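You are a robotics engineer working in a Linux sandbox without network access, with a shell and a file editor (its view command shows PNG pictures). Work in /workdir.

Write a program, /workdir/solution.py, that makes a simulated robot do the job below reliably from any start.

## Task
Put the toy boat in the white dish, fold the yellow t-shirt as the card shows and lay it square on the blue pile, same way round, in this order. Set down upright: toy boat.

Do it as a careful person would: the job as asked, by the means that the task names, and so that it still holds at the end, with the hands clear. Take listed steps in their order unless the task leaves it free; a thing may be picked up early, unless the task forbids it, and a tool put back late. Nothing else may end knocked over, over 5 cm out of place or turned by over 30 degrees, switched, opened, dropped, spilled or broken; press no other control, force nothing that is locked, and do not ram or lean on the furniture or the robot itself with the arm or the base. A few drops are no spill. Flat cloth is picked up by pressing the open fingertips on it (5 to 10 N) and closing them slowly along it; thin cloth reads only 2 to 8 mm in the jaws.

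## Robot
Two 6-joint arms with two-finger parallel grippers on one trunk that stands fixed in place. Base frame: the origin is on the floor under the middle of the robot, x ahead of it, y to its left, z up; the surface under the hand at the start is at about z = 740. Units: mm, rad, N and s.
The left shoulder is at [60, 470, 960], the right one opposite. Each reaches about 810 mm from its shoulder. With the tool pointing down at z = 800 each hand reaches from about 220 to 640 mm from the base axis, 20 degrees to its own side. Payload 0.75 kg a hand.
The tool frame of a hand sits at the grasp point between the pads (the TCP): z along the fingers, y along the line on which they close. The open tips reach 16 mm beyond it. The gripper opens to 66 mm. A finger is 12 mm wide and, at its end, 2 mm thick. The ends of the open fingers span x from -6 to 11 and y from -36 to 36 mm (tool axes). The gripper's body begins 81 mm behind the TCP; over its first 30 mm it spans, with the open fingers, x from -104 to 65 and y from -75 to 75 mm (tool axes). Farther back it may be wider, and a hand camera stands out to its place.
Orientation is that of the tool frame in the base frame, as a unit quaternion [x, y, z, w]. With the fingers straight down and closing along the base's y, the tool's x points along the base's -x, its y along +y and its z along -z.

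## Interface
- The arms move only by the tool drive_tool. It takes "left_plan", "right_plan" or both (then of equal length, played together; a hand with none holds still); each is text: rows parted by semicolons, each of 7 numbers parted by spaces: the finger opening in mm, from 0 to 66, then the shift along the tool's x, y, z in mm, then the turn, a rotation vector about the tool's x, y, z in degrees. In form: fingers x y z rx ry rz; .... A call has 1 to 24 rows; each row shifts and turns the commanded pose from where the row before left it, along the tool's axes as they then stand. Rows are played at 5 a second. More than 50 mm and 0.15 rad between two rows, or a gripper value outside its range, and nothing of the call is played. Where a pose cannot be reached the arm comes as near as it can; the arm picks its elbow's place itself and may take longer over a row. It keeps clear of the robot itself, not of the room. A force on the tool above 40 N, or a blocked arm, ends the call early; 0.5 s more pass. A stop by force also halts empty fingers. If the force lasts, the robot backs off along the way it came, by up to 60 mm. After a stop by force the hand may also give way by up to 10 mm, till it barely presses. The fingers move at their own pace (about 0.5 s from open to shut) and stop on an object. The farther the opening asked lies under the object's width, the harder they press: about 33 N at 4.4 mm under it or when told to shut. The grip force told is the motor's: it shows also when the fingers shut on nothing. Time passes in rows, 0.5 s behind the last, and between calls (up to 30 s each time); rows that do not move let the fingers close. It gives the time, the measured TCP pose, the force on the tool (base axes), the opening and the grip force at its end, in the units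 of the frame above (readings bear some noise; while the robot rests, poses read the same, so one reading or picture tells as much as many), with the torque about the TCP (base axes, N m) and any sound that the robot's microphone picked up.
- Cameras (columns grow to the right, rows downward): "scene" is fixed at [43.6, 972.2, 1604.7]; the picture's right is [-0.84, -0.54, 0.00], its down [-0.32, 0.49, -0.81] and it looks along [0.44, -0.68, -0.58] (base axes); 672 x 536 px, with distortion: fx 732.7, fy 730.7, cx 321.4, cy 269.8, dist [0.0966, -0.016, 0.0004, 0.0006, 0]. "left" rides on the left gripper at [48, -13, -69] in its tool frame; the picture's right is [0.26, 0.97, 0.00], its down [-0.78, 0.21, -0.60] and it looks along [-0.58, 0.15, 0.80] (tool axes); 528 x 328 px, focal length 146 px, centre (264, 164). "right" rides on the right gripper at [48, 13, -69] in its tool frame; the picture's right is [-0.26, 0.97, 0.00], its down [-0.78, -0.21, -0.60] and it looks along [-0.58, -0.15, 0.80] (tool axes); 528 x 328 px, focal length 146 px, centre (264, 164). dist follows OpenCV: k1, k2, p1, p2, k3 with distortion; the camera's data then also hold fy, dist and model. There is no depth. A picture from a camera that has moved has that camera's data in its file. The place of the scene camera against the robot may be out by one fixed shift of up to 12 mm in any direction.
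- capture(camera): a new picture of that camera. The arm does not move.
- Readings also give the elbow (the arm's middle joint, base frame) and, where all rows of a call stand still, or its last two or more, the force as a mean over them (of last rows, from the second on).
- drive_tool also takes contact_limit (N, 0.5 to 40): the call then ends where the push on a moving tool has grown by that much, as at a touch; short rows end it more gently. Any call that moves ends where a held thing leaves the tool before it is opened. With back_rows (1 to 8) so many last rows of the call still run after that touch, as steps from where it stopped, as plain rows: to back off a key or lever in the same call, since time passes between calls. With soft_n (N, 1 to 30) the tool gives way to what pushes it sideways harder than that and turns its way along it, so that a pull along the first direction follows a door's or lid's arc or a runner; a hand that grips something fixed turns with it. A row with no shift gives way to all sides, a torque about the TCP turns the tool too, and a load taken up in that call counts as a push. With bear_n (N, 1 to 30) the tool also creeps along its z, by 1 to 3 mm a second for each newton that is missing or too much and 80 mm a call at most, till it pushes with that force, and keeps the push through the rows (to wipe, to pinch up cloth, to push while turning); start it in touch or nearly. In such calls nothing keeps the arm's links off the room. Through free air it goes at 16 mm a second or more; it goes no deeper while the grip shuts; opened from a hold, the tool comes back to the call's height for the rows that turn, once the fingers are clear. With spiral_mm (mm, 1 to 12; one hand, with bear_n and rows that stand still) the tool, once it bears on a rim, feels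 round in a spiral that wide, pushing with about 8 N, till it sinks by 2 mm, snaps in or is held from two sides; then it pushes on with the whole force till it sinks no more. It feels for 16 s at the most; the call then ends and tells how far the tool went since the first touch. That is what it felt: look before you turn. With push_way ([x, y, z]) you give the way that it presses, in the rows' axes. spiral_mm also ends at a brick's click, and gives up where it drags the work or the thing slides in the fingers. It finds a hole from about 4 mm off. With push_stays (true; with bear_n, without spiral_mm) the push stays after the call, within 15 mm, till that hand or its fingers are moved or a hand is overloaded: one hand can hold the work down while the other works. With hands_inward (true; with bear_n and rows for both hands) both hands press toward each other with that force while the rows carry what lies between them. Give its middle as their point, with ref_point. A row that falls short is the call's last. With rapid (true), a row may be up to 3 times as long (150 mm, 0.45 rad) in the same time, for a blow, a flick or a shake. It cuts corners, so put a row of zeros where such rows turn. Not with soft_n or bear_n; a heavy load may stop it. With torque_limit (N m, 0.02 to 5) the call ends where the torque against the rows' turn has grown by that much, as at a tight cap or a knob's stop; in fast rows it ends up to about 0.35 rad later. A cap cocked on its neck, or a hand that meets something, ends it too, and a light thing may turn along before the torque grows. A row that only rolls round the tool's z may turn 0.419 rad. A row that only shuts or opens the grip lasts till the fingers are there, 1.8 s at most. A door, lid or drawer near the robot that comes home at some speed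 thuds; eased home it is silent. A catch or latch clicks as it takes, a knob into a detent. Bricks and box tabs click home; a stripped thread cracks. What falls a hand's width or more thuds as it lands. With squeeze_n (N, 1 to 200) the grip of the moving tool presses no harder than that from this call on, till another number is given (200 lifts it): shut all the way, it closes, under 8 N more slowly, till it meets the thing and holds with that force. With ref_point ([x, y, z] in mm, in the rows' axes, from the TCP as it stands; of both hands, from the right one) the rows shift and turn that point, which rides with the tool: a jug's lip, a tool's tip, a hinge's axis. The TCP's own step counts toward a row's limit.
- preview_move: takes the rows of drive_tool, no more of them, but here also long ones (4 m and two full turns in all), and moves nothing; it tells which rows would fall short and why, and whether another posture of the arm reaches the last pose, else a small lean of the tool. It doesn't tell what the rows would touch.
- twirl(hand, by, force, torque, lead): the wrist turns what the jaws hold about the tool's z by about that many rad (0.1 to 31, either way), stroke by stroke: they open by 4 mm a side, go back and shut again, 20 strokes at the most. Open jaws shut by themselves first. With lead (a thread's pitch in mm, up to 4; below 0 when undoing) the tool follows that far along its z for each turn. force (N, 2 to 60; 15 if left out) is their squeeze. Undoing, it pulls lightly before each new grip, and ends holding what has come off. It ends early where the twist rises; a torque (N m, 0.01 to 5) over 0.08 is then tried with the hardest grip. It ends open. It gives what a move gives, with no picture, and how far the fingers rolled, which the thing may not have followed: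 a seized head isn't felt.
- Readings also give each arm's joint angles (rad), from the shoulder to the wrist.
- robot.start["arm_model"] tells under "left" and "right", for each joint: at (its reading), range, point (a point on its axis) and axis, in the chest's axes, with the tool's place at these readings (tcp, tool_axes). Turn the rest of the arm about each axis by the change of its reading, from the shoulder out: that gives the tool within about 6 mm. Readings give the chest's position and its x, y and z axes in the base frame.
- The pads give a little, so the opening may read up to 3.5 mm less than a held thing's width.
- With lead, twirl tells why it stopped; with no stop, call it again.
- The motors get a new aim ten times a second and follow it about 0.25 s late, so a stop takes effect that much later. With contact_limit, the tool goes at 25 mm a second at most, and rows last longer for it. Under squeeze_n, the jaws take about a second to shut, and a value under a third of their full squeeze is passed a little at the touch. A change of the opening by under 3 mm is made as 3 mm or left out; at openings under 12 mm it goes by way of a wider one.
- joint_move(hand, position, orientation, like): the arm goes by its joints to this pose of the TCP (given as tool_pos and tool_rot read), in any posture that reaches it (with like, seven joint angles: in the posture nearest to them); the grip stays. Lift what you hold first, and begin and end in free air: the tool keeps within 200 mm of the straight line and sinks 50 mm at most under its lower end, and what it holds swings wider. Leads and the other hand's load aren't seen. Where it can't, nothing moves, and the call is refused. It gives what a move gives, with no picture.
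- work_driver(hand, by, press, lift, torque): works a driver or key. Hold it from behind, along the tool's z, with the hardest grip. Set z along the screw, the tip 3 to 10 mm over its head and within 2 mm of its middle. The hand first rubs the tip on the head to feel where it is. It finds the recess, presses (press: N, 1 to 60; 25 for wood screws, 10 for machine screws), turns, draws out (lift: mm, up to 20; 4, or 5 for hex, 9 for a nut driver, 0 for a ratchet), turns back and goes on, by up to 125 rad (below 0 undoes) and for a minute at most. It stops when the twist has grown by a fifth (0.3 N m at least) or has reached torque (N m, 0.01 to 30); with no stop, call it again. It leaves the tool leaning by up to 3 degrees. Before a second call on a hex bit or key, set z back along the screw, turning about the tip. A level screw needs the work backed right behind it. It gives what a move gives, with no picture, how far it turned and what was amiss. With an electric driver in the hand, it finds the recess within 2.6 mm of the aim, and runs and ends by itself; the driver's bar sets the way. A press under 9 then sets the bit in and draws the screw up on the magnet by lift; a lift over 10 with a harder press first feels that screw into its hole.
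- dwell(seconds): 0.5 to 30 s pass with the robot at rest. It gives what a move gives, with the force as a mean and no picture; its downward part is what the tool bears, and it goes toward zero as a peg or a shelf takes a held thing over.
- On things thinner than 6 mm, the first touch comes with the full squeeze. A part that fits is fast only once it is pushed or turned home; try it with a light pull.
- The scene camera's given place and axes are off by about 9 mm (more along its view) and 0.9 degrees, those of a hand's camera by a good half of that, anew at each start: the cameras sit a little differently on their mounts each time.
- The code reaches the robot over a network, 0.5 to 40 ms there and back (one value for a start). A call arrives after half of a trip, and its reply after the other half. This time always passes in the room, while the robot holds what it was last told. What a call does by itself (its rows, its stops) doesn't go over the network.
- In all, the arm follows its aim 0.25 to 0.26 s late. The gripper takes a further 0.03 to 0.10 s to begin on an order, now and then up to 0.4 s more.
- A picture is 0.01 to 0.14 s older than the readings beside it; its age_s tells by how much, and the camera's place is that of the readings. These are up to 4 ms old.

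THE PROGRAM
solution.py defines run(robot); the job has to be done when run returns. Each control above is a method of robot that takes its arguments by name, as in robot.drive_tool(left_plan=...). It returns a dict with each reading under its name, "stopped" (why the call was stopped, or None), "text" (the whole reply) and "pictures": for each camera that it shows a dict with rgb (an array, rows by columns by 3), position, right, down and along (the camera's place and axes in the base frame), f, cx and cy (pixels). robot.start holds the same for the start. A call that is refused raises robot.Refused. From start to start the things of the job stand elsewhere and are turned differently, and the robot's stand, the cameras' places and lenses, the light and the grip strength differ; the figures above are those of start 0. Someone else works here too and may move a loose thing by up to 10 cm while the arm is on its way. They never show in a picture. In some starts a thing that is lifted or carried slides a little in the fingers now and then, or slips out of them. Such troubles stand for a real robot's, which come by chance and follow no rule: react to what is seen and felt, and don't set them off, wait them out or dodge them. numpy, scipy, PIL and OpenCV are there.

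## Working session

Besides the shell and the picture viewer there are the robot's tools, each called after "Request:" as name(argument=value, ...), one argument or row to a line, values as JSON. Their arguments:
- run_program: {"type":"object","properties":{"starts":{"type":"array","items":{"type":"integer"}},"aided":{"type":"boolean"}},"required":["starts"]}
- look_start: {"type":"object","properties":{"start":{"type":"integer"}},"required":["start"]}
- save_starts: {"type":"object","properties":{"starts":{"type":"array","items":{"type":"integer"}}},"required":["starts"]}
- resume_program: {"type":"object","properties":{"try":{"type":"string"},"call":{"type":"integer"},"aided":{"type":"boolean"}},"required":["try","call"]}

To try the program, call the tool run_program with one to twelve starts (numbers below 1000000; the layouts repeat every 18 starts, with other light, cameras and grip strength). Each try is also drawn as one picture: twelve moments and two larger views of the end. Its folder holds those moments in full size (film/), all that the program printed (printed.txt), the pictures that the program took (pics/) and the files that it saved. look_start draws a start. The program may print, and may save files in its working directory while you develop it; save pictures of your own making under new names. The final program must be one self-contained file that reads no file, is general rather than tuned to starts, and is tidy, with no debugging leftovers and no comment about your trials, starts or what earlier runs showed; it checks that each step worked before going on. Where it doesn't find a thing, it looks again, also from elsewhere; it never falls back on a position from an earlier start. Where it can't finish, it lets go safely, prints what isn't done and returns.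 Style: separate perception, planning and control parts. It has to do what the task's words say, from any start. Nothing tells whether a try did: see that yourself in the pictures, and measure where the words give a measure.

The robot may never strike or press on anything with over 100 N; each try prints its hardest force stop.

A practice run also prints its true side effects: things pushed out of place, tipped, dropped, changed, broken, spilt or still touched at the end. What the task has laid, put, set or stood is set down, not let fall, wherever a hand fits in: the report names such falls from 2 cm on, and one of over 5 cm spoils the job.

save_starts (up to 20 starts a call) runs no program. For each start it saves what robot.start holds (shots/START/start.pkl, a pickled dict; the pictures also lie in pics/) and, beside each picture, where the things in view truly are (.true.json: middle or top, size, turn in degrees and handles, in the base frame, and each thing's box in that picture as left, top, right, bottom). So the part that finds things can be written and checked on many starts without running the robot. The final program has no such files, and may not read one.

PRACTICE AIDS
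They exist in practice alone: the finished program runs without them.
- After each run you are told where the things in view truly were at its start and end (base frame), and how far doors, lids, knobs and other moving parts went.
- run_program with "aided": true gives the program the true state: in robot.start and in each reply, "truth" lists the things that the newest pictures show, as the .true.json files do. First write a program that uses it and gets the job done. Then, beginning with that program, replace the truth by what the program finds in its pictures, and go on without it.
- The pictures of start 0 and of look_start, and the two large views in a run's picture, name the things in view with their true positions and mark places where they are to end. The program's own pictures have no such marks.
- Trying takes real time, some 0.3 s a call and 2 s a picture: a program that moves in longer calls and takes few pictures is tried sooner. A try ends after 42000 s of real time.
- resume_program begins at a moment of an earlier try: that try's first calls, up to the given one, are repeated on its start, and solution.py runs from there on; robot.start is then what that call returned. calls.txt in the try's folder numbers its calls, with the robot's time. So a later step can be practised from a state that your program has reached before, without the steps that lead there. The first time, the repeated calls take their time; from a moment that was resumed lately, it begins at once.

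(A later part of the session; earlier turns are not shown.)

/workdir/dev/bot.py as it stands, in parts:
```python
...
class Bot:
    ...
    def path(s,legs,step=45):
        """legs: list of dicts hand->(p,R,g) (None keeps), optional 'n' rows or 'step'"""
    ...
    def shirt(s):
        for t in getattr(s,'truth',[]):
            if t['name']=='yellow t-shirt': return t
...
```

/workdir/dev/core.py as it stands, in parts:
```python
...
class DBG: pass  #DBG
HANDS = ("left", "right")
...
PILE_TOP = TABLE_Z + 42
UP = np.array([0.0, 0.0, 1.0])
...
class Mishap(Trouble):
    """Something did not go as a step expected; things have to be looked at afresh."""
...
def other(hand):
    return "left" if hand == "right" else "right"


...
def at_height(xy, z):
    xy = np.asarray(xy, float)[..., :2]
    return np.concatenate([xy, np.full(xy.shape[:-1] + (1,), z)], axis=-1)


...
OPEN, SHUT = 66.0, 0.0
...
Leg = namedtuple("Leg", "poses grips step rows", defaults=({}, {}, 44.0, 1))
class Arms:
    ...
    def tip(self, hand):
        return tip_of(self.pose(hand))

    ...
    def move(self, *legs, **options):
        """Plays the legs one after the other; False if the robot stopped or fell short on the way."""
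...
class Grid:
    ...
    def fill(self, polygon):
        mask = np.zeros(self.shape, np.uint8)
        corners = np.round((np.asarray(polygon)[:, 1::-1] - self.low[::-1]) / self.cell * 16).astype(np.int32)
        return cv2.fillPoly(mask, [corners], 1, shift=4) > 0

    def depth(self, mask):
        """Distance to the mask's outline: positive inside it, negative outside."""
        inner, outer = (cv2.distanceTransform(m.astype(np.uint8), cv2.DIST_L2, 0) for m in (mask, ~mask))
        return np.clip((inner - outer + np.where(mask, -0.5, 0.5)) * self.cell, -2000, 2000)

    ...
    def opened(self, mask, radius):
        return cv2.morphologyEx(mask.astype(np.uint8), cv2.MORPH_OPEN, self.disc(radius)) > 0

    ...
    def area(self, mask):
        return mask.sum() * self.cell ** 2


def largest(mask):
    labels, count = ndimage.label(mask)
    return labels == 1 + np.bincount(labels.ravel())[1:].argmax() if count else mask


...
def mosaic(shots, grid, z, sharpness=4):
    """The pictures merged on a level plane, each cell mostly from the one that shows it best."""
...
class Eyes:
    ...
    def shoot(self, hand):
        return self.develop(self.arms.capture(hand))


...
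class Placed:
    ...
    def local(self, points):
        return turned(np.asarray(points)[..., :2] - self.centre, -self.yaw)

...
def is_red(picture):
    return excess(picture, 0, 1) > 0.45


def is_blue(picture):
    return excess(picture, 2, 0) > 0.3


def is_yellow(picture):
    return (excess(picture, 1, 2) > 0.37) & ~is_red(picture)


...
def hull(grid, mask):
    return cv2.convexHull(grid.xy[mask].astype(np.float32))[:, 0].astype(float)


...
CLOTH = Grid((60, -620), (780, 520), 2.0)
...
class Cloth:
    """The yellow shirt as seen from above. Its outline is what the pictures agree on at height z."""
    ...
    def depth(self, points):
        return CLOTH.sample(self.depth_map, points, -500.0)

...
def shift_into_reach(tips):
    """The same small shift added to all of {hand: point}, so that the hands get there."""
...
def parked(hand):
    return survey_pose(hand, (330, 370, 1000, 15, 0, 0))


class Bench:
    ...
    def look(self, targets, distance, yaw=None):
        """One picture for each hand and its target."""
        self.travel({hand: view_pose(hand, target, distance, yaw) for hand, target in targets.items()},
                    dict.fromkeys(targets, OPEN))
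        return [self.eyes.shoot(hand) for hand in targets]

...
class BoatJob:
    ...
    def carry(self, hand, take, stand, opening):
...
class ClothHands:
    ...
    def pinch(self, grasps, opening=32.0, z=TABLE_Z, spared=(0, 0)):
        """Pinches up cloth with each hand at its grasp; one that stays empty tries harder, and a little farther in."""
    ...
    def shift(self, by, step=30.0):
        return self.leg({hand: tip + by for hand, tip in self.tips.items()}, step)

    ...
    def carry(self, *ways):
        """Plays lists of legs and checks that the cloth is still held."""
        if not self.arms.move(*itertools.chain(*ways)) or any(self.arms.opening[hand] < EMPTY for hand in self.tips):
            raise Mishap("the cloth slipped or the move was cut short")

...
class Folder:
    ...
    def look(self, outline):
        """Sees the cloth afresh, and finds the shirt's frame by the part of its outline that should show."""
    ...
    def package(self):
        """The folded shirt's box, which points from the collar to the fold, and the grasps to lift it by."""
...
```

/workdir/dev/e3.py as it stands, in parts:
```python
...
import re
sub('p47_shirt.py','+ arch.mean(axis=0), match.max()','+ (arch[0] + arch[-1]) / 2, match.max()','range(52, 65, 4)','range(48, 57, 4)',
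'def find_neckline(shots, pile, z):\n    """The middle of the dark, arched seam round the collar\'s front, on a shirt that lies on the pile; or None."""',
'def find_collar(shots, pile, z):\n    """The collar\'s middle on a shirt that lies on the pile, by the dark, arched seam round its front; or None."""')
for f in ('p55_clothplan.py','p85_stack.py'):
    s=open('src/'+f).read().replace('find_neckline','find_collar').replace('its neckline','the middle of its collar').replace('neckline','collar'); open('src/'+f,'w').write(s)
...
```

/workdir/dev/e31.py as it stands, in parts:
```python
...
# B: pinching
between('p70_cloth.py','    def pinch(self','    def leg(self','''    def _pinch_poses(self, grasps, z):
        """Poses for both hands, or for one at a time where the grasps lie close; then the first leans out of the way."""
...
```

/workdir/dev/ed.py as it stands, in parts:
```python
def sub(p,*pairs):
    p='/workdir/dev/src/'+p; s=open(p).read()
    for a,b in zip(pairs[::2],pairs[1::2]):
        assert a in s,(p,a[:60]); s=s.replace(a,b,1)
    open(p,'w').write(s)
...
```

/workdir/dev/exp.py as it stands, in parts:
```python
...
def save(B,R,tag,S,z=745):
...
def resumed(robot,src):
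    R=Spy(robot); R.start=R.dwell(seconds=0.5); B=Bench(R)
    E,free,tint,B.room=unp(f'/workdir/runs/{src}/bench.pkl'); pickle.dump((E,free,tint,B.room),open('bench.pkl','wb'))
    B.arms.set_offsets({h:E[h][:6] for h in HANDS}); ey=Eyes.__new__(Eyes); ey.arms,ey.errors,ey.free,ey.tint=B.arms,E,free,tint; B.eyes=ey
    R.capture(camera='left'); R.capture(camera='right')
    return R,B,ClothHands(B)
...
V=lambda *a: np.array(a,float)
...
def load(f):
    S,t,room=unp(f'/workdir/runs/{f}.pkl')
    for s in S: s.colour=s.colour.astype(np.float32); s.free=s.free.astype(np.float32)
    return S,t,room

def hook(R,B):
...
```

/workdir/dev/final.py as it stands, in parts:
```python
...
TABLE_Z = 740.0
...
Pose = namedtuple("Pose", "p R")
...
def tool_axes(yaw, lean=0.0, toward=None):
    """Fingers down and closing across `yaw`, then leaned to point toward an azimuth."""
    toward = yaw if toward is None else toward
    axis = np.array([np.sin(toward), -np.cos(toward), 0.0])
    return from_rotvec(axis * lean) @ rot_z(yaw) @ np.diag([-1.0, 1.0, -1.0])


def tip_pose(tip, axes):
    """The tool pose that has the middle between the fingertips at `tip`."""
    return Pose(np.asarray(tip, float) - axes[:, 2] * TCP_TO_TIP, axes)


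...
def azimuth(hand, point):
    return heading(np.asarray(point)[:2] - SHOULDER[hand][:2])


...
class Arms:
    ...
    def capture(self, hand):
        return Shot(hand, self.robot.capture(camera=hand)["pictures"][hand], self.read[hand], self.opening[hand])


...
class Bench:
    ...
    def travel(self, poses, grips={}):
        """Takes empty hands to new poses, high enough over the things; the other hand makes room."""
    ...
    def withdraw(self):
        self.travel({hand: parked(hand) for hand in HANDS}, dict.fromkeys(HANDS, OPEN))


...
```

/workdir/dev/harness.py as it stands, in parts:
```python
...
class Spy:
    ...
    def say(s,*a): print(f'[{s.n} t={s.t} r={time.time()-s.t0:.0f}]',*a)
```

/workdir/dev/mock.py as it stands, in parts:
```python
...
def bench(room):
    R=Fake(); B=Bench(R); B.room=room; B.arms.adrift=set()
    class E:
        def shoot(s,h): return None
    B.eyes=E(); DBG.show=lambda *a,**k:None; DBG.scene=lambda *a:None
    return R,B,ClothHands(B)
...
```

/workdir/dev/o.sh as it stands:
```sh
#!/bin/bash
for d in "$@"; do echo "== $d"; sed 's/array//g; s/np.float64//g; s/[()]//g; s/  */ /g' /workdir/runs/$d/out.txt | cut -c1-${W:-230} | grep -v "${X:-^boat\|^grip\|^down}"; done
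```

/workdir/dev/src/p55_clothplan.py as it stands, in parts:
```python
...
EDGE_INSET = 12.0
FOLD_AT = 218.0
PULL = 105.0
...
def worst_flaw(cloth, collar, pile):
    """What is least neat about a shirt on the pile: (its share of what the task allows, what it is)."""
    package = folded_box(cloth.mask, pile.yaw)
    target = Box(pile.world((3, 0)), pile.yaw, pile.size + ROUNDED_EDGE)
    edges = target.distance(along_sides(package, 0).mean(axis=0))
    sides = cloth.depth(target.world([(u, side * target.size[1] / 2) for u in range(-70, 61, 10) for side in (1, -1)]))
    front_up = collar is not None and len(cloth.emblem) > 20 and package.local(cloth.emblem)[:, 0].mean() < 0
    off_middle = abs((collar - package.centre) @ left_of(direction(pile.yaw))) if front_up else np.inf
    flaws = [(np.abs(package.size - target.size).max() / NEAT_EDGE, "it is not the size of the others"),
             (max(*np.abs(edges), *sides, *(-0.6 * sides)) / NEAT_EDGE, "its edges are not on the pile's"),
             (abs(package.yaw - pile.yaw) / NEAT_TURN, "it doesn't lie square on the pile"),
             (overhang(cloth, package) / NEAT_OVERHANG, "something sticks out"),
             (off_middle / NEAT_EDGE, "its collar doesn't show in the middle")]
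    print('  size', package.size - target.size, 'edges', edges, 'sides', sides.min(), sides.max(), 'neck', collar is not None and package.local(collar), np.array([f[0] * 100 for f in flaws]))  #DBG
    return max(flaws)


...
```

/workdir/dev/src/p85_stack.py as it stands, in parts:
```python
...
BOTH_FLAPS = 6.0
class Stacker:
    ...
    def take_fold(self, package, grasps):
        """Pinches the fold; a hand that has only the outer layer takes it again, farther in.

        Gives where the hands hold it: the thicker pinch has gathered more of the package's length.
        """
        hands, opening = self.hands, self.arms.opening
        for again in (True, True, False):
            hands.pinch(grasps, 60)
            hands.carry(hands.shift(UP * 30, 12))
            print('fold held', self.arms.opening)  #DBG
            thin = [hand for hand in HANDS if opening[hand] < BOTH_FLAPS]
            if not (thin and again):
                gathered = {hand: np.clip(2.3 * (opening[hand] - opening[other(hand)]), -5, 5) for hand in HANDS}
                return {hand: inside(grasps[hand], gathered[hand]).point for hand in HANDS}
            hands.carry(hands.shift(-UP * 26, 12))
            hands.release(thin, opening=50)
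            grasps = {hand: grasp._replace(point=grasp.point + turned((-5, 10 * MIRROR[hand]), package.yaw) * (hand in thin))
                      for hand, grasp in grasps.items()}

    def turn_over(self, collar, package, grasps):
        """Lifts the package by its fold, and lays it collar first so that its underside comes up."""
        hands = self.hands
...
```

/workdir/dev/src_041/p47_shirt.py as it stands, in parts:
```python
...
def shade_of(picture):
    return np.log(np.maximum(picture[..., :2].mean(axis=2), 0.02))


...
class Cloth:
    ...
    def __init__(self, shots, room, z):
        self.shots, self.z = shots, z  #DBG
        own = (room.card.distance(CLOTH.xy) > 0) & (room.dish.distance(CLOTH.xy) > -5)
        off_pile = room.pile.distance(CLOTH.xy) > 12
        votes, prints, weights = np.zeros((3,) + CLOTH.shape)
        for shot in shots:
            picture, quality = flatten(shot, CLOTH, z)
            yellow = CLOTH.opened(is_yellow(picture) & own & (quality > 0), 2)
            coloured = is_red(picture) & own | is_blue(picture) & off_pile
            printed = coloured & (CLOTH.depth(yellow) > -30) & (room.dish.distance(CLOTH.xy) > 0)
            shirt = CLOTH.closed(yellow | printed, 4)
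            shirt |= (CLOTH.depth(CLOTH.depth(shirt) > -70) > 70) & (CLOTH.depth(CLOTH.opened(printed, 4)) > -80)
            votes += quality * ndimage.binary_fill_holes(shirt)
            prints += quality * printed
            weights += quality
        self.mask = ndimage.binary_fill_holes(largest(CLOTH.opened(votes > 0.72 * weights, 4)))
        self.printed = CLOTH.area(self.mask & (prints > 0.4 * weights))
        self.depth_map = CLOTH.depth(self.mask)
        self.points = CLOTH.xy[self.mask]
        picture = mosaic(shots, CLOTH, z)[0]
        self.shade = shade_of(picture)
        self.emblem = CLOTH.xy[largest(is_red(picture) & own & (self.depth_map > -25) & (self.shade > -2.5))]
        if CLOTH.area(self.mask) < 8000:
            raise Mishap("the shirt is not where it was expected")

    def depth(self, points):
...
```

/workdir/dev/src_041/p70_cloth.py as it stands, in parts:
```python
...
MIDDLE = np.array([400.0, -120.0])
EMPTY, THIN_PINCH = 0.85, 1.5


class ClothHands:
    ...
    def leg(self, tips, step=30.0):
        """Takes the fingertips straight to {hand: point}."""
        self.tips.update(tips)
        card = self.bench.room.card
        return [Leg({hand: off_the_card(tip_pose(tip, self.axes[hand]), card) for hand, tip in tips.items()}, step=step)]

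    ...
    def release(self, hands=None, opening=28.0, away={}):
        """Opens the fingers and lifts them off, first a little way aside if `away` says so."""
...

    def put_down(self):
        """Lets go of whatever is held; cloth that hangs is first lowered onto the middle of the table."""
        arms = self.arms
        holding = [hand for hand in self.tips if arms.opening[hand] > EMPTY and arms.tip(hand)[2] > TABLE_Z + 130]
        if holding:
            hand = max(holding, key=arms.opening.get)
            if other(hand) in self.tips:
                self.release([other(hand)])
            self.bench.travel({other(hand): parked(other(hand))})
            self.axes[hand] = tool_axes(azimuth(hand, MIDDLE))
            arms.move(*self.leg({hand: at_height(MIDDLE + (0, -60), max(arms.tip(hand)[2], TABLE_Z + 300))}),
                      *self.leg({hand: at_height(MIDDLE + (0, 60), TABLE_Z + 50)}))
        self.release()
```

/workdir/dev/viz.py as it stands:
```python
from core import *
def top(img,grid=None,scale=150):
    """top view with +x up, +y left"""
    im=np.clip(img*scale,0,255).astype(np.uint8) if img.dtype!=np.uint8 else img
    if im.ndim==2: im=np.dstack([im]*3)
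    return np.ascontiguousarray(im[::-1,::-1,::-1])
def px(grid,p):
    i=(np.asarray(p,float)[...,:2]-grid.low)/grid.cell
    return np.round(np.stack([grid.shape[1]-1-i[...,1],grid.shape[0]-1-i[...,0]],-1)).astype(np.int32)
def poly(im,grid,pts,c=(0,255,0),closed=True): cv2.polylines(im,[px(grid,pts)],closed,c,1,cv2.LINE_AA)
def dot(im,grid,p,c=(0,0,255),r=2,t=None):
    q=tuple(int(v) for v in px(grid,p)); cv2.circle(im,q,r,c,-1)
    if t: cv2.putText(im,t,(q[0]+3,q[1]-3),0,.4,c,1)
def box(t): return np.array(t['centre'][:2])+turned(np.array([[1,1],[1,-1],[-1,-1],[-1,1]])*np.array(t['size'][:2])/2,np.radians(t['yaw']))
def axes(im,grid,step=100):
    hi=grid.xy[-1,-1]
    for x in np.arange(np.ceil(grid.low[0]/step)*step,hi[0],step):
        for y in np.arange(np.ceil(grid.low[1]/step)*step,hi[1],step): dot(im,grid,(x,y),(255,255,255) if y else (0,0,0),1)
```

```bash
cd /workdir/dev; grep -n "def hull" -A6 src/*.py; cat > t91.py <<'E'
from exp import *
import glob
DBG.show=lambda *a:None
for f in sorted(glob.glob('/workdir/runs/0[34]*/s_*pile.pkl'))[-60:]+sorted(glob.glob('/workdir/runs/042*/s_*9fold.pkl')):
    k=f[14:-4]; S,t,room=load(k); z=PILE_TOP+16 if 'pile' in k else 750
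    try: c=Cloth(S,room,z)
    except Exception as e: print(k,e); continue
    pic=mosaic(S,CLOTH,z)[0]
    pr=largest(CLOTH.opened(~is_yellow(pic)&~is_blue(pic)&(CLOTH.depth(CLOTH.fill(hull(CLOTH,c.mask)))>10)&(c.shade>-2.5),2))
    print(k,len(c.emblem),pr.sum(),np.round(room.pile.local(CLOTH.xy[pr]).mean(0)) if pr.any() else None)
E
python3 t91.py
```

```text
src/p45_find.py:66:def hull(grid, mask):
src/p45_find.py-67-    return cv2.convexHull(grid.xy[mask].astype(np.float32))[:, 0].astype(float)
src/p45_find.py-68-
src/p45_find.py-69-
src/p45_find.py-70-ROOM = Grid((40, -860), (960, 700), 4.0)
src/p45_find.py-71-BENCH = Grid((120, -620), (840, 580), 2.5)
src/p45_find.py-72-DISH_SIZE, DISH_CORNER = np.array([121.0, 96.0]), 18.0
036_start127/s_15pile 122 597 [-73.   7.]
036_start127/s_35pile 223 651 [-64.   3.]
036_start128/s_13pile 220 672 [-59.  20.]
036_start128/s_14pile 221 659 [-59.  17.]
036_start128/s_15pile 217 651 [-64.   9.]
036_start128/s_29pile 216 662 [-49.  13.]
036_start128/s_30pile 213 673 [-47.   8.]
036_start130/s_17pile 168 576 [-74.  -1.]
036_start130/s_18pile 168 571 [-66.   6.]
036_start131/s_13pile 199 590 [-67.  -1.]
036_start131/s_14pile 193 582 [-72.   2.]
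036_start131/s_15pile 189 581 [-72.   4.]
036_start131/s_32pile 228 671 [-66.  -1.]
036_start132/s_13pile 223 670 [-71.  16.]
036_start132/s_14pile 235 623 [-75.  13.]
036_start132/s_15pile 232 623 [-69.   4.]
036_start132/s_32pile 223 659 [-44.   7.]
036_start133/s_13pile 29 558 [-71.  15.]
036_start133/s_14pile 0 507 [-76.  11.]
036_start133/s_15pile 0 506 [-77.  12.]
036_start137/s_13pile 235 628 [-65.  16.]
036_start137/s_14pile 234 613 [-65.  14.]
036_start137/s_15pile 234 619 [-69.  17.]
036_start137/s_31pile 245 589 [-51.   8.]
036_start138/s_13pile 245 621 [-61. -14.]
036_start138/s_14pile 248 621 [-62. -14.]
036_start138/s_15pile 249 630 [-68.  -9.]
036_start138/s_34pile 243 603 [-52. -14.]
036_start140/s_13pile 235 641 [-55.  10.]
036_start140/s_14pile 221 633 [-56.  18.]
036_start140/s_15pile 222 635 [-67.  14.]
036_start140/s_42pile 214 630 [-50.   8.]
036_start141/s_13pile 189 591 [-54.   4.]
036_start141/s_14pile 197 572 [-61.   1.]
036_start141/s_15pile 192 583 [-59.   1.]
036_start141/s_29pile 218 626 [-65.  -4.]
036_start142/s_13pile 151 667 [-75.  16.]
036_start142/s_14pile 151 663 [-76.  15.]
036_start142/s_15pile 152 657 [-75.  12.]
036_start142/s_35pile 244 659 [-55.   2.]
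036_start142/s_36pile 234 654 [-57.   9.]
038_start148/s_10pile 218 590 [-44.  18.]
038_start148/s_11pile 230 633 [-64.   9.]
039_start148/s_10pile 209 557 [-41.  15.]
040_start148/s_03pile 219 534 [-34.  22.]
040_start148/s_04pile 242 639 [-57.  12.]
040_start148/s_05pile 218 573 [-49.  -3.]
042_start169/s_14pile 119 706 [-68.   2.]
042_start170/s_13pile 13 559 [-75.   9.]
042_start171/s_16pile 212 656 [-74.  -6.]
042_start171/s_17pile 199 569 [-67.   6.]
042_start173/s_13pile 37 556 [-81.   5.]
042_start175/s_13pile 248 640 [-62.  -1.]
042_start176/s_14pile 221 646 [-55.  -1.]
042_start179/s_13pile 179 627 [-68.  -7.]
042_start183/s_14pile 15 588 [-14. -35.]
042_start184/s_13pile 238 366 [-53.  16.]
042_start185/s_13pile 37 519 [-69.   2.]
042_start220/s_14pile 221 619 [-66. -11.]
042_start220/s_15pile 212 600 [-68.  -7.]
042_start169/s_09fold 0 51 [ 101. -567.]
042_start170/s_09fold 0 0 None
042_start171/s_09fold 0 0 None
042_start173/s_09fold 0 0 None
042_start175/s_09fold 0 0 None
042_start176/s_09fold 0 0 None
042_start179/s_09fold 0 0 None
042_start183/s_09fold 3 5 [  62. -468.]
042_start184/s_09fold 0 0 None
042_start185/s_09fold 0 0 None
042_start202/s_09fold 0 1447 [ 241. -358.]
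042_start220/s_09fold 0 0 None
```

```bash
cd /workdir/dev; cp -r src src_042; cat > e1.py <<'E'
from ed import *
sub('p47_shirt.py','''        picture = mosaic(shots, CLOTH, z)[0]
        self.shade = shade_of(picture)
        self.emblem = CLOTH.xy[largest(is_red(picture) & own & (self.depth_map > -25) & (self.shade > -2.5))]
        if CLOTH.area(self.mask) < 8000:
            raise Mishap("the shirt is not where it was expected")
''','''        self.picture = mosaic(shots, CLOTH, z)[0]
        self.shade = shade_of(self.picture)
        if CLOTH.area(self.mask) < 8000:
            raise Mishap("the shirt is not where it was expected")

    def emblem(self):
        """The points of the sailing boat that is printed on the chest of the folded shirt."""
        within = (CLOTH.depth(CLOTH.fill(hull(CLOTH, self.mask))) > 10) & (self.shade > -2.5)
        return CLOTH.xy[largest(CLOTH.opened(within & ~is_yellow(self.picture) & ~is_blue(self.picture), 2))]
''')
sub('p55_clothplan.py','''    front_up = collar is not None and len(cloth.emblem) > 20 and package.local(cloth.emblem)[:, 0].mean() < 0
''','''    emblem = package.local(cloth.emblem())
    front_up = collar is not None and len(emblem) > 60 and emblem[:, 0].mean() < 0
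''','FOLD_AT = 218.0','FOLD_AT = 223.0')
sub('p85_stack.py','''        for again in (True, True, False):
            hands.pinch(grasps, 60)
            hands.carry(hands.shift(UP * 30, 12))
            print('fold held', self.arms.opening)  #DBG
            thin = [hand for hand in HANDS if opening[hand] < BOTH_FLAPS]
            if not (thin and again):
''','''        for least in (BOTH_FLAPS, BOTH_FLAPS, 0.8 * BOTH_FLAPS):
            hands.pinch(grasps, 60)
            hands.carry(hands.shift(UP * 30, 12))
            print('fold held', self.arms.opening)  #DBG
            thin = [hand for hand in HANDS if opening[hand] < least]
            if not thin:
''','''                      for hand, grasp in grasps.items()}

    def turn_over''','''                      for hand, grasp in grasps.items()}
        raise Mishap("the fingers catch only the fold's outer layer")

    def turn_over''')
E
PYTHONPATH=. python3 e1.py && python3 build.py && python3 lint.py; cat harness.py | head -80; tail -12 ../runs/042_start202/calls.txt; cat src/p50_plan.py | sed -n 1,140p
```

```text
undefined top u
longest 135 over120 41 over130 5
import re,os,sys,time,pickle,json
os.environ['OMP_NUM_THREADS']=os.environ['OPENBLAS_NUM_THREADS']='1'
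import numpy as np, cv2
cv2.setNumThreads(1)
np.set_printoptions(precision=1,suppress=True,linewidth=220)
class Spy:
    def __init__(s,robot):
        s._r=robot; s.start=robot.start; s.Refused=robot.Refused; s.n=0; s.t0=time.time(); s.t=robot.start.get('time_s',0)
        s.truth={}; s._truth(robot.start); s.f=open('calls.log','w',buffering=1); s.limit=1e9; s.tx=open('texts.log','w',buffering=1)
        sys.stdout=open('out.txt','w',buffering=1)
        s.no=int(os.getcwd().split('start')[-1].split('_')[0])
    def _truth(s,r):
        seen=set()
        for t in r.get('truth',[]):
            k=t['name']+('_top' if 'top' in t else '')
            if k=='folded blue t-shirt' and t['centre'][2]<760: continue
            s.truth[k]=t
    def __getattr__(s,name):
        f=getattr(s._r,name)
        def g(**kw):
            if time.time()-s.t0>s.limit: raise SystemExit
            r=f(**kw); s.n+=1; s._truth(r); s.t=r.get('time_s',s.t); s.last=r
            s.f.write(json.dumps(dict(n=s.n,name=name,real=round(time.time()-s.t0,1),kw=kw,r={k:v for k,v in r.items() if k not in('pictures','text','truth')},shirt=s.truth.get('yellow t-shirt') if name=='capture' else None))+'\n')
            if name!='capture': s.tx.write(f'{s.n} {name} '+' '.join(k for k in kw if 'plan' not in k)+' | '+' / '.join(l for l in r.get('text','').split('\n') if not re.match(r'(left|right|chest|time_s|truth)[_ :]',l))[:600]+'\n')
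            if r.get('stopped'): s.say('STOPPED',r['stopped'])
            return r
        return g
    def say(s,*a): print(f'[{s.n} t={s.t} r={time.time()-s.t0:.0f}]',*a)
219 274.8 s capture
220 276.5 s drive_tool
221 277.2 s drive_tool
222 278.0 s joint_move
223 278.7 s drive_tool
224 279.5 s joint_move
225 281.8 s drive_tool
226 281.8 s capture
227 283.2 s drive_tool
228 283.2 s capture
229 285.2 s drive_tool
230 286.5 s drive_tool
# ======================================================================================
# Planning: poses of the hands
# ======================================================================================

CAMERA_MOUNT = np.array([48.0, 0.0, -69.0])
DISH_FLOOR, DISH_RIM, BOAT_TOP, HEAP_HEIGHT = 5.0, 22.0, 41.0, 85.0


def least_lean(hand, pose_at, most=1.65):
    """The first of the poses pose_at(lean) that the arm reaches, or None."""
    for lean in np.arange(0.0, most, 0.02):
        pose = pose_at(lean)
        if within_span(hand, pose):
            return pose if reachable(hand, pose) else None
    return None


def card_room(pose, card):
    """How far the gripper's body stays from the leaning card."""
    points = body_points(pose)
    before_face = (points[:, 2] - TABLE_Z) / 3 - card.local(points)[:, 0] - card.size[0] / 2
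    return np.maximum(before_face, card.distance(points)).min()


def off_the_card(pose, card):
    """The pose, leaned so that the gripper's body keeps away from the card."""
    for _ in range(14):
        pose = pose if card_room(pose, card) > 15 else leaned(pose, 0.05, card.yaw)
    return pose


def headroom(pose, room):
    """How far the gripper's body stays above the table, the pile and the dish with the boat, and from the card."""
    points = body_points(pose)
    in_dish = room.dish.distance(points)
    floor = np.select([room.pile.distance(points) < 8, in_dish < -15, in_dish < 8],
                      [PILE_TOP, TABLE_Z + BOAT_TOP, TABLE_Z + DISH_RIM], TABLE_Z)
    return min((points[:, 2] - floor).min(), card_room(pose, room.card))


def finger_room(pose, room):
    """How far open fingertips on the table stay from the dish and the pile."""
    tips = tip_of(pose) + np.outer([-25, 0, 25], pose.R[:, 1])
    return min(thing.distance(tips).min() for thing in (room.dish, room.pile)) - 9 if tips[1, 2] < PILE_TOP - 10 else np.inf


def pinch_choices(room, hand, grasp, z):
    """(cost, pose) with both fingertips level; cheap ones are upright and close along the wanted direction."""
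    tip, toward, closing = at_height(grasp.point, z), azimuth(hand, grasp.point), grasp.inward
    yaws, leans = np.meshgrid(closing + np.radians(np.arange(0, 360, 15)), np.arange(-0.6, 0.95, 0.06))
    askew = np.abs(wrap(yaws - toward))
    cost = 0.6 * wrap(2 * (yaws + np.pi / 2 - closing)) ** 2 / 4 + leans ** 2 + 0.01 * askew
    if grasp.facing is not None:
        cost[np.abs(wrap(yaws - grasp.facing)) > 1.2] = np.inf
    setback = np.moveaxis(direction(yaws) * np.sin(leans), 0, -1) * (WRIST_TO_TCP + TCP_TO_TIP)
    cost[(norm(tip[:2] - SHOULDER[hand][:2] - setback) > WRIST_SPAN) | (askew > 2.1)] = np.inf
    choices = []
    for k in np.flatnonzero(np.isfinite(cost)):
        pose = tip_pose(tip, tool_axes(yaws.flat[k], leans.flat[k]))
        clear = min(headroom(pose, room), finger_room(pose, room)) if reachable(hand, pose) else 0.0
        if clear > 2:
            choices.append((cost.flat[k] + 0.05 * max(16 - clear, 0), pose))
    return sorted(choices, key=lambda choice: choice[0])


def pinch_poses(room, grasps, z, holding={}):
    """Poses for one or two hands that pinch, clear of each other and of a hand that is holding; or None."""
    choices = {hand: pinch_choices(room, hand, grasp, z) for hand, grasp in grasps.items()}
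    if len(grasps) + len(holding) > 1:
        choices = {hand: own[:40] + own[40::4] for hand, own in choices.items()}
    choices.update({hand: [(0.0, pose)] for hand, pose in holding.items()})
    for choice in sorted(itertools.product(*choices.values()), key=lambda pair: sum(c[0] for c in pair)):
        poses = [pose for _, pose in choice]
        if len(poses) == 1 or hand_gap(*poses) > 16:
            return dict(zip(grasps, poses))
    return None


def eased(room, grasps, way):
    """The grasps, each moved a little in a direction if that gives the hands much better poses."""
    def option(hand, by):
        grasp = grasps[hand]._replace(point=grasps[hand].point + direction(way) * by)
        return 0.015 * by + min((cost for cost, _ in pinch_choices(room, hand, grasp, TABLE_Z)[2:]), default=np.inf), grasp

    pairs = itertools.product(*([option(hand, by) for by in range(0, 49, 12)] for hand in HANDS))
    ranked = [{"left": left, "right": right} for (_, left), (_, right) in sorted(pairs, key=lambda pair: pair[0][0] + pair[1][0])]
    return next((pair for pair in ranked[:12] if pinch_poses(room, pair, TABLE_Z)), ranked[0])


def off_the_things(room, grasp):
    """The grasp moved into the cloth as far as it takes for the fingers to miss the pile and the dish."""
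    for inset in np.arange(0.0, 61.0, 5.0):
        point = inside(grasp, inset).point
        if room.pile.distance(point) > 36 and room.dish.distance(point) > 24 and point[0] > 212:
            return inside(grasp, inset)
    return None


def inside(grasp, inset, turn=0.0):
    return grasp._replace(point=grasp.point + direction(grasp.inward) * inset, inward=grasp.inward + turn)


def view_pose(hand, target, distance, yaw=None):
    """Has the hand's camera look at a point, or as little short of it as it can, from steeply above."""
    toward = azimuth(hand, target)

    def pose_at(lean, short):
        axes = tool_axes(toward if yaw is None else yaw, lean, toward)
        sight = axes @ unit([-0.07, 0.0, 1.0])
        return Pose(target - at_height(direction(toward) * short, 0) - sight * distance - axes @ CAMERA_MOUNT, axes)

    for short in range(0, 200, 25):
        pose = least_lean(hand, lambda lean: pose_at(lean, short), 1.2) or made_reachable(hand, pose_at(0.3, short))
        if pose is not None:
            return pose
    raise OutOfReach("a place can't be looked at")


# ======================================================================================
# Planning: the boat
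# ======================================================================================

NUDGE = 36.0
FOLDING_GROUND = [(200, -100), (450, 90), (570, 10), (650, -120), (680, -280), (400, -480), (200, -400)]

Berth = namedtuple("Berth", "centre z yaw cost")
Carry = namedtuple("Carry", "hand take stand opening")
Hold = namedtuple("Hold", "point height opening")
BY_HULL, BY_CABIN = Hold((-6.0, 0.0), 5.0, 52.0), Hold((-9.0, 0.0), 19.0, 36.0)


def boat_grip(hand, tip, yaw, pitch):
    """A pose that closes across a hull lying along `yaw`, rolled only as far as the reach demands."""
    side = yaw + np.copysign(np.pi / 2, wrap(azimuth(hand, tip) - yaw))
    roll_axis = np.array([np.sin(side), -np.cos(side), 0.0])
    return least_lean(hand, lambda roll: tip_pose(tip + UP * 20 * np.sin(roll),
                                                  from_rotvec(roll_axis * roll) @ tool_axes(yaw, pitch)), 0.6)


def plan_boat_carry(hand, dish, boat, berths):
```

```bash
cd /workdir/dev; cp final.py final_043a.py; cat > ../solution.py <<'E'
import sys; sys.path.insert(0,'/workdir/dev')
from exp import *
def pic(R,cam,tag):
    p=R.capture(camera=cam)['pictures'][cam]; cv2.imwrite(f'v_{tag}_{cam}.png',np.asarray(p['rgb'])[...,::-1])
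    t=R.truth.get('yellow t-shirt') or {}; R.say(tag,t.get('own_corners'),t.get('top_z'))
def run(robot):
    R,B,H=resumed(robot,'042_start202'); arms=B.arms; DBG.R=R; hook(R,B)
    try:
        pic(R,'left','a0')
        B.withdraw(); pic(R,'left','a1'); pic(R,'right','a1')
        P=lambda x,y,z: {'left':tip_pose(V(x,y,TABLE_Z+z),tool_axes(azimuth('left',V(x,y))))}
        B.travel(P(330,250,460)); B.travel(P(380,-150,460)); pic(R,'left','a2'); pic(R,'scene','a2')
        B.travel({'right':Pose(V(330,-330,1230),tool_axes(1.2,1.1,1.2))}); pic(R,'right','a3')
    except Exception: traceback.print_exc(file=sys.stdout)
E
```

```text
(no output)
```

Request:
resume_program(
  try="042_start202",
  call=228,
  aided=true,
)

```text
start 202: the program ran to its end; ended at 297 s after 17 calls; force stops 0; side effects: none; picture: runs/043_start202/film.png
truly, at the start (base frame, mm): toy boat middle [478.0, -294.0, 757.0], turned 48.0 degrees; white dish top [644.0, -90.0, 745.0], turned -106.0 degrees; yellow t-shirt middle [288.0, -103.0, 768.0], its own corners (two of the hem, then the upper outer ends) [[265.0, -41.0, 742.0], [211.0, -115.0, 742.0], [207.0, -156.0, 741.0], [329.0, -19.0, 741.0]], the middle of its top edge [329.0, -196.0, 742.0], 21% lying open; folded blue t-shirt middle [547.0, 131.0, 771.0], turned -133.0 degrees; folded blue t-shirt middle [540.0, 125.0, 750.0], turned -136.0 degrees; folding card middle [712.0, -322.0, 872.0], turned -131.0 degrees; white dish middle [644.0, -90.0, 751.0], turned -106.0 degrees
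truly, at the end (base frame, mm): toy boat middle [679.0, -96.0, 762.0], turned 30.0 degrees; white dish top [672.0, -99.0, 745.0], turned -111.0 degrees; yellow t-shirt middle [334.0, 43.0, 747.0], its own corners (two of the hem, then the upper outer ends) [[420.0, 38.0, 757.0], [441.0, 76.0, 743.0], [323.0, 154.0, 610.0], [338.0, -15.0, 741.0]], the middle of its top edge [314.0, 89.0, 751.0], 24% lying open; folded blue t-shirt middle [552.0, 140.0, 771.0], turned -133.0 degrees; folded blue t-shirt middle [542.0, 127.0, 750.0], turned -135.0 degrees
```

```bash
cd /workdir/dev; ./o.sh 043_start202; python3 -c "
from PIL import Image
import glob
fs=sorted(glob.glob('../runs/043_start202/v_*.png')); print(fs)
ims=[Image.open(f).convert('RGB') for f in fs]
W=680;H=540
M=Image.new('RGB',(W*3,H*2))
for k,i in enumerate(ims): M.paste(i,(k%3*W,k//3*H))
M.save('/tmp/m.png')
"
```

```text
== 043_start202
[4 t=284.2 r=5] a0 [[337.0, 401.0, 946.0], [374.0, 402.0, 707.0], [366.0, 421.0, 525.0], [338.0, 308.0, 661.0]] 977.0
[10 t=290.1 r=27] a1 [[328.0, 382.0, 946.0], [362.0, 386.0, 706.0], [352.0, 406.0, 525.0], [335.0, 288.0, 661.0]] 977.0
[11 t=290.1 r=28] a1 [[328.0, 382.0, 946.0], [362.0, 386.0, 706.0], [352.0, 406.0, 525.0], [335.0, 288.0, 661.0]] 977.0
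[14 t=294.0 r=47] a2 [[420.0, 38.0, 757.0], [441.0, 76.0, 743.0], [326.0, 151.0, 611.0], [338.0, -15.0, 741.0]] 807.0
[15 t=294.0 r=47] a2 [[420.0, 38.0, 757.0], [441.0, 76.0, 743.0], [327.0, 147.0, 611.0], [338.0, -15.0, 741.0]] 807.0
[17 t=297.0 r=55] a3 [[420.0, 38.0, 757.0], [441.0, 76.0, 743.0], [323.0, 154.0, 610.0], [338.0, -15.0, 741.0]] 807.0
['../runs/043_start202/v_a0_left.png', '../runs/043_start202/v_a1_left.png', '../runs/043_start202/v_a1_right.png', '../runs/043_start202/v_a2_left.png', '../runs/043_start202/v_a2_scene.png', '../runs/043_start202/v_a3_right.png']
```

View /tmp/m.png

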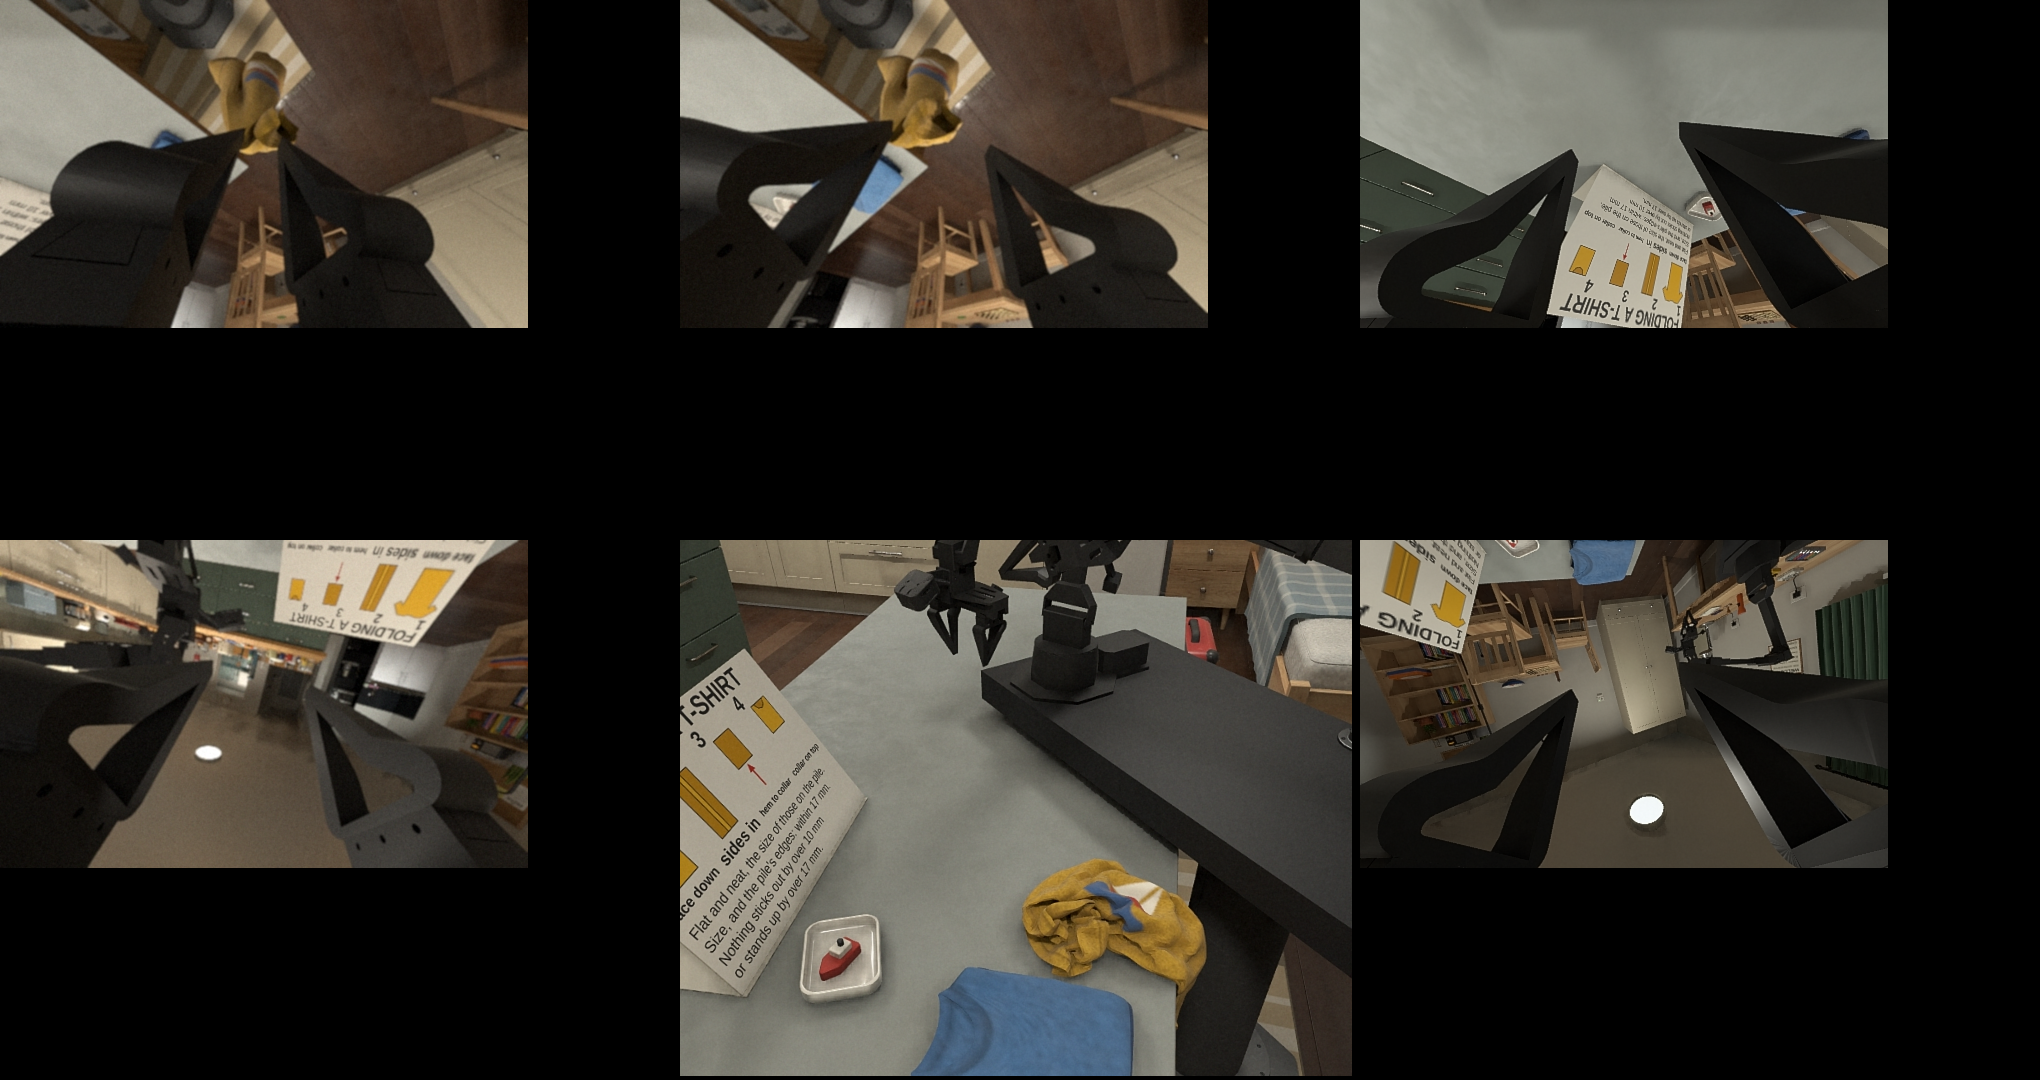

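```bash
cd /workdir/dev; cat > e2.py <<'E'
from ed import *
s=open('src/p70_cloth.py').read()
i=s.index('    def put_down(self):')
s=s[:i]+'''    def snagged(self, hand):
        """Whether cloth hangs on a fingertip: it then moves with the jaws, which end shut on it."""
        yellow = []
        for grip in (OPEN, SHUT):
            self.arms.move(Leg(grips={hand: grip}, rows=3))
            yellow.append(is_yellow(self.bench.eyes.shoot(hand).colour[UNDER_THE_TIPS]))
        print('snag', hand, ndimage.binary_opening(yellow[0] ^ yellow[1], iterations=2).sum(), yellow[0].sum(), self.arms.opening[hand])  #DBG
        return ndimage.binary_opening(yellow[0] ^ yellow[1], iterations=2).sum() > 250

    def put_down(self):
        """Lets go of whatever is held or snagged; cloth that hangs is first lowered onto the middle of the table."""
        arms = self.arms
        high = [hand for hand in HANDS if arms.tip(hand)[2] > TABLE_Z + 130]
        holding = [hand for hand in high if hand in self.tips and arms.opening[hand] > EMPTY] or list(filter(self.snagged, high))
        if holding:
            hand = max(holding, key=arms.opening.get)
            if other(hand) in self.tips:
                self.release([other(hand)])
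            self.bench.travel({other(hand): parked(other(hand))})
            self.axes[hand] = tool_axes(azimuth(hand, MIDDLE))
            above = shift_into_reach({hand: at_height(arms.tip(hand), TABLE_Z + 450)})
            arms.move(*self.leg(above), *self.leg({hand: at_height(MIDDLE + (0, -60), TABLE_Z + 350)}),
                      *self.leg({hand: at_height(MIDDLE + (0, 60), TABLE_Z + 50)}))
        self.release()


'''
open('src/p70_cloth.py','w').write(s)
sub('p70_cloth.py','EMPTY, THIN_PINCH = 0.85, 1.5\n','EMPTY, THIN_PINCH = 0.85, 1.5\nUNDER_THE_TIPS = np.s_[30:112, 170:360]\n')
E
PYTHONPATH=. python3 e2.py && python3 build.py && python3 lint.py; cat > ../solution.py <<'E'
import sys; sys.path.insert(0,'/workdir/dev')
from exp import *
def pic(R,cam,tag):
    p=R.capture(camera=cam)['pictures'][cam]; cv2.imwrite(f'v_{tag}_{cam}.png',np.asarray(p['rgb'])[...,::-1])
    t=R.truth.get('yellow t-shirt') or {}; R.say(tag,t.get('own_corners'),t.get('top_z'))
def run(robot):
    R,B,H=resumed(robot,'042_start202'); arms=B.arms; DBG.R=R; hook(R,B)
    try:
        for k in range(2):
            H.put_down(); pic(R,'scene','b%d'%k)
            B.look({"left": (275, 40, TABLE_Z), "right": (275, -280, TABLE_Z)}, 400, 0.0)
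            pic(R,'left','c%d'%k); pic(R,'scene','c%d'%k)
    except Exception: traceback.print_exc(file=sys.stdout)
E
```

```text
undefined top u
longest 135 over120 42 over130 5
```

Request:
resume_program(
  try="042_start202",
  call=228,
  aided=true,
)

```text
start 202: the program ran to its end; ended at 316 s after 39 calls; force stops 0; side effects: none; picture: runs/044_start202/film.png
truly, at the start (base frame, mm): toy boat middle [478.0, -294.0, 757.0], turned 48.0 degrees; white dish top [644.0, -90.0, 745.0], turned -106.0 degrees; yellow t-shirt middle [288.0, -103.0, 768.0], its own corners (two of the hem, then the upper outer ends) [[265.0, -41.0, 742.0], [211.0, -115.0, 742.0], [207.0, -156.0, 741.0], [329.0, -19.0, 741.0]], the middle of its top edge [329.0, -196.0, 742.0], 21% lying open; folded blue t-shirt middle [547.0, 131.0, 771.0], turned -133.0 degrees; folded blue t-shirt middle [540.0, 125.0, 750.0], turned -136.0 degrees; folding card middle [712.0, -322.0, 872.0], turned -131.0 degrees; white dish middle [644.0, -90.0, 751.0], turned -106.0 degrees
truly, at the end (base frame, mm): toy boat middle [679.0, -96.0, 762.0], turned 30.0 degrees; white dish top [672.0, -99.0, 745.0], turned -111.0 degrees; yellow t-shirt middle [394.0, -118.0, 762.0], its own corners (two of the hem, then the upper outer ends) [[419.0, -18.0, 749.0], [466.0, -128.0, 741.0], [383.0, 43.0, 747.0], [405.0, -212.0, 741.0]], the middle of its top edge [369.0, -47.0, 742.0], 27% lying open; folded blue t-shirt middle [552.0, 140.0, 771.0], turned -133.0 degrees; folded blue t-shirt middle [542.0, 127.0, 750.0], turned -135.0 degrees
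```

```bash
cd /workdir/dev; ./o.sh 044_start202
```

```text
== 044_start202
snag left 1160 2190 1.9
snag right 0 0 0.0
[18 t=304.9 r=111] b0 [[420.0, -18.0, 748.0], [466.0, -128.0, 741.0], [383.0, 43.0, 747.0], [405.0, -212.0, 741.0]] 814.0
[24 t=308.2 r=118] c0 [[419.0, -18.0, 749.0], [466.0, -128.0, 741.0], [383.0, 43.0, 747.0], [405.0, -212.0, 741.0]] 814.0
[25 t=308.2 r=119] c0 [[419.0, -18.0, 749.0], [466.0, -128.0, 741.0], [383.0, 43.0, 747.0], [405.0, -212.0, 741.0]] 814.0
snag left 0 2355 0.0
snag right 0 1490 0.0
[34 t=313.8 r=124] b1 [[419.0, -18.0, 749.0], [466.0, -128.0, 741.0], [383.0, 43.0, 747.0], [405.0, -212.0, 741.0]] 814.0
[38 t=315.6 r=126] c1 [[419.0, -18.0, 749.0], [466.0, -128.0, 741.0], [383.0, 43.0, 747.0], [405.0, -212.0, 741.0]] 814.0
[39 t=315.6 r=126] c1 [[419.0, -18.0, 749.0], [466.0, -128.0, 741.0], [383.0, 43.0, 747.0], [405.0, -212.0, 741.0]] 814.0
```

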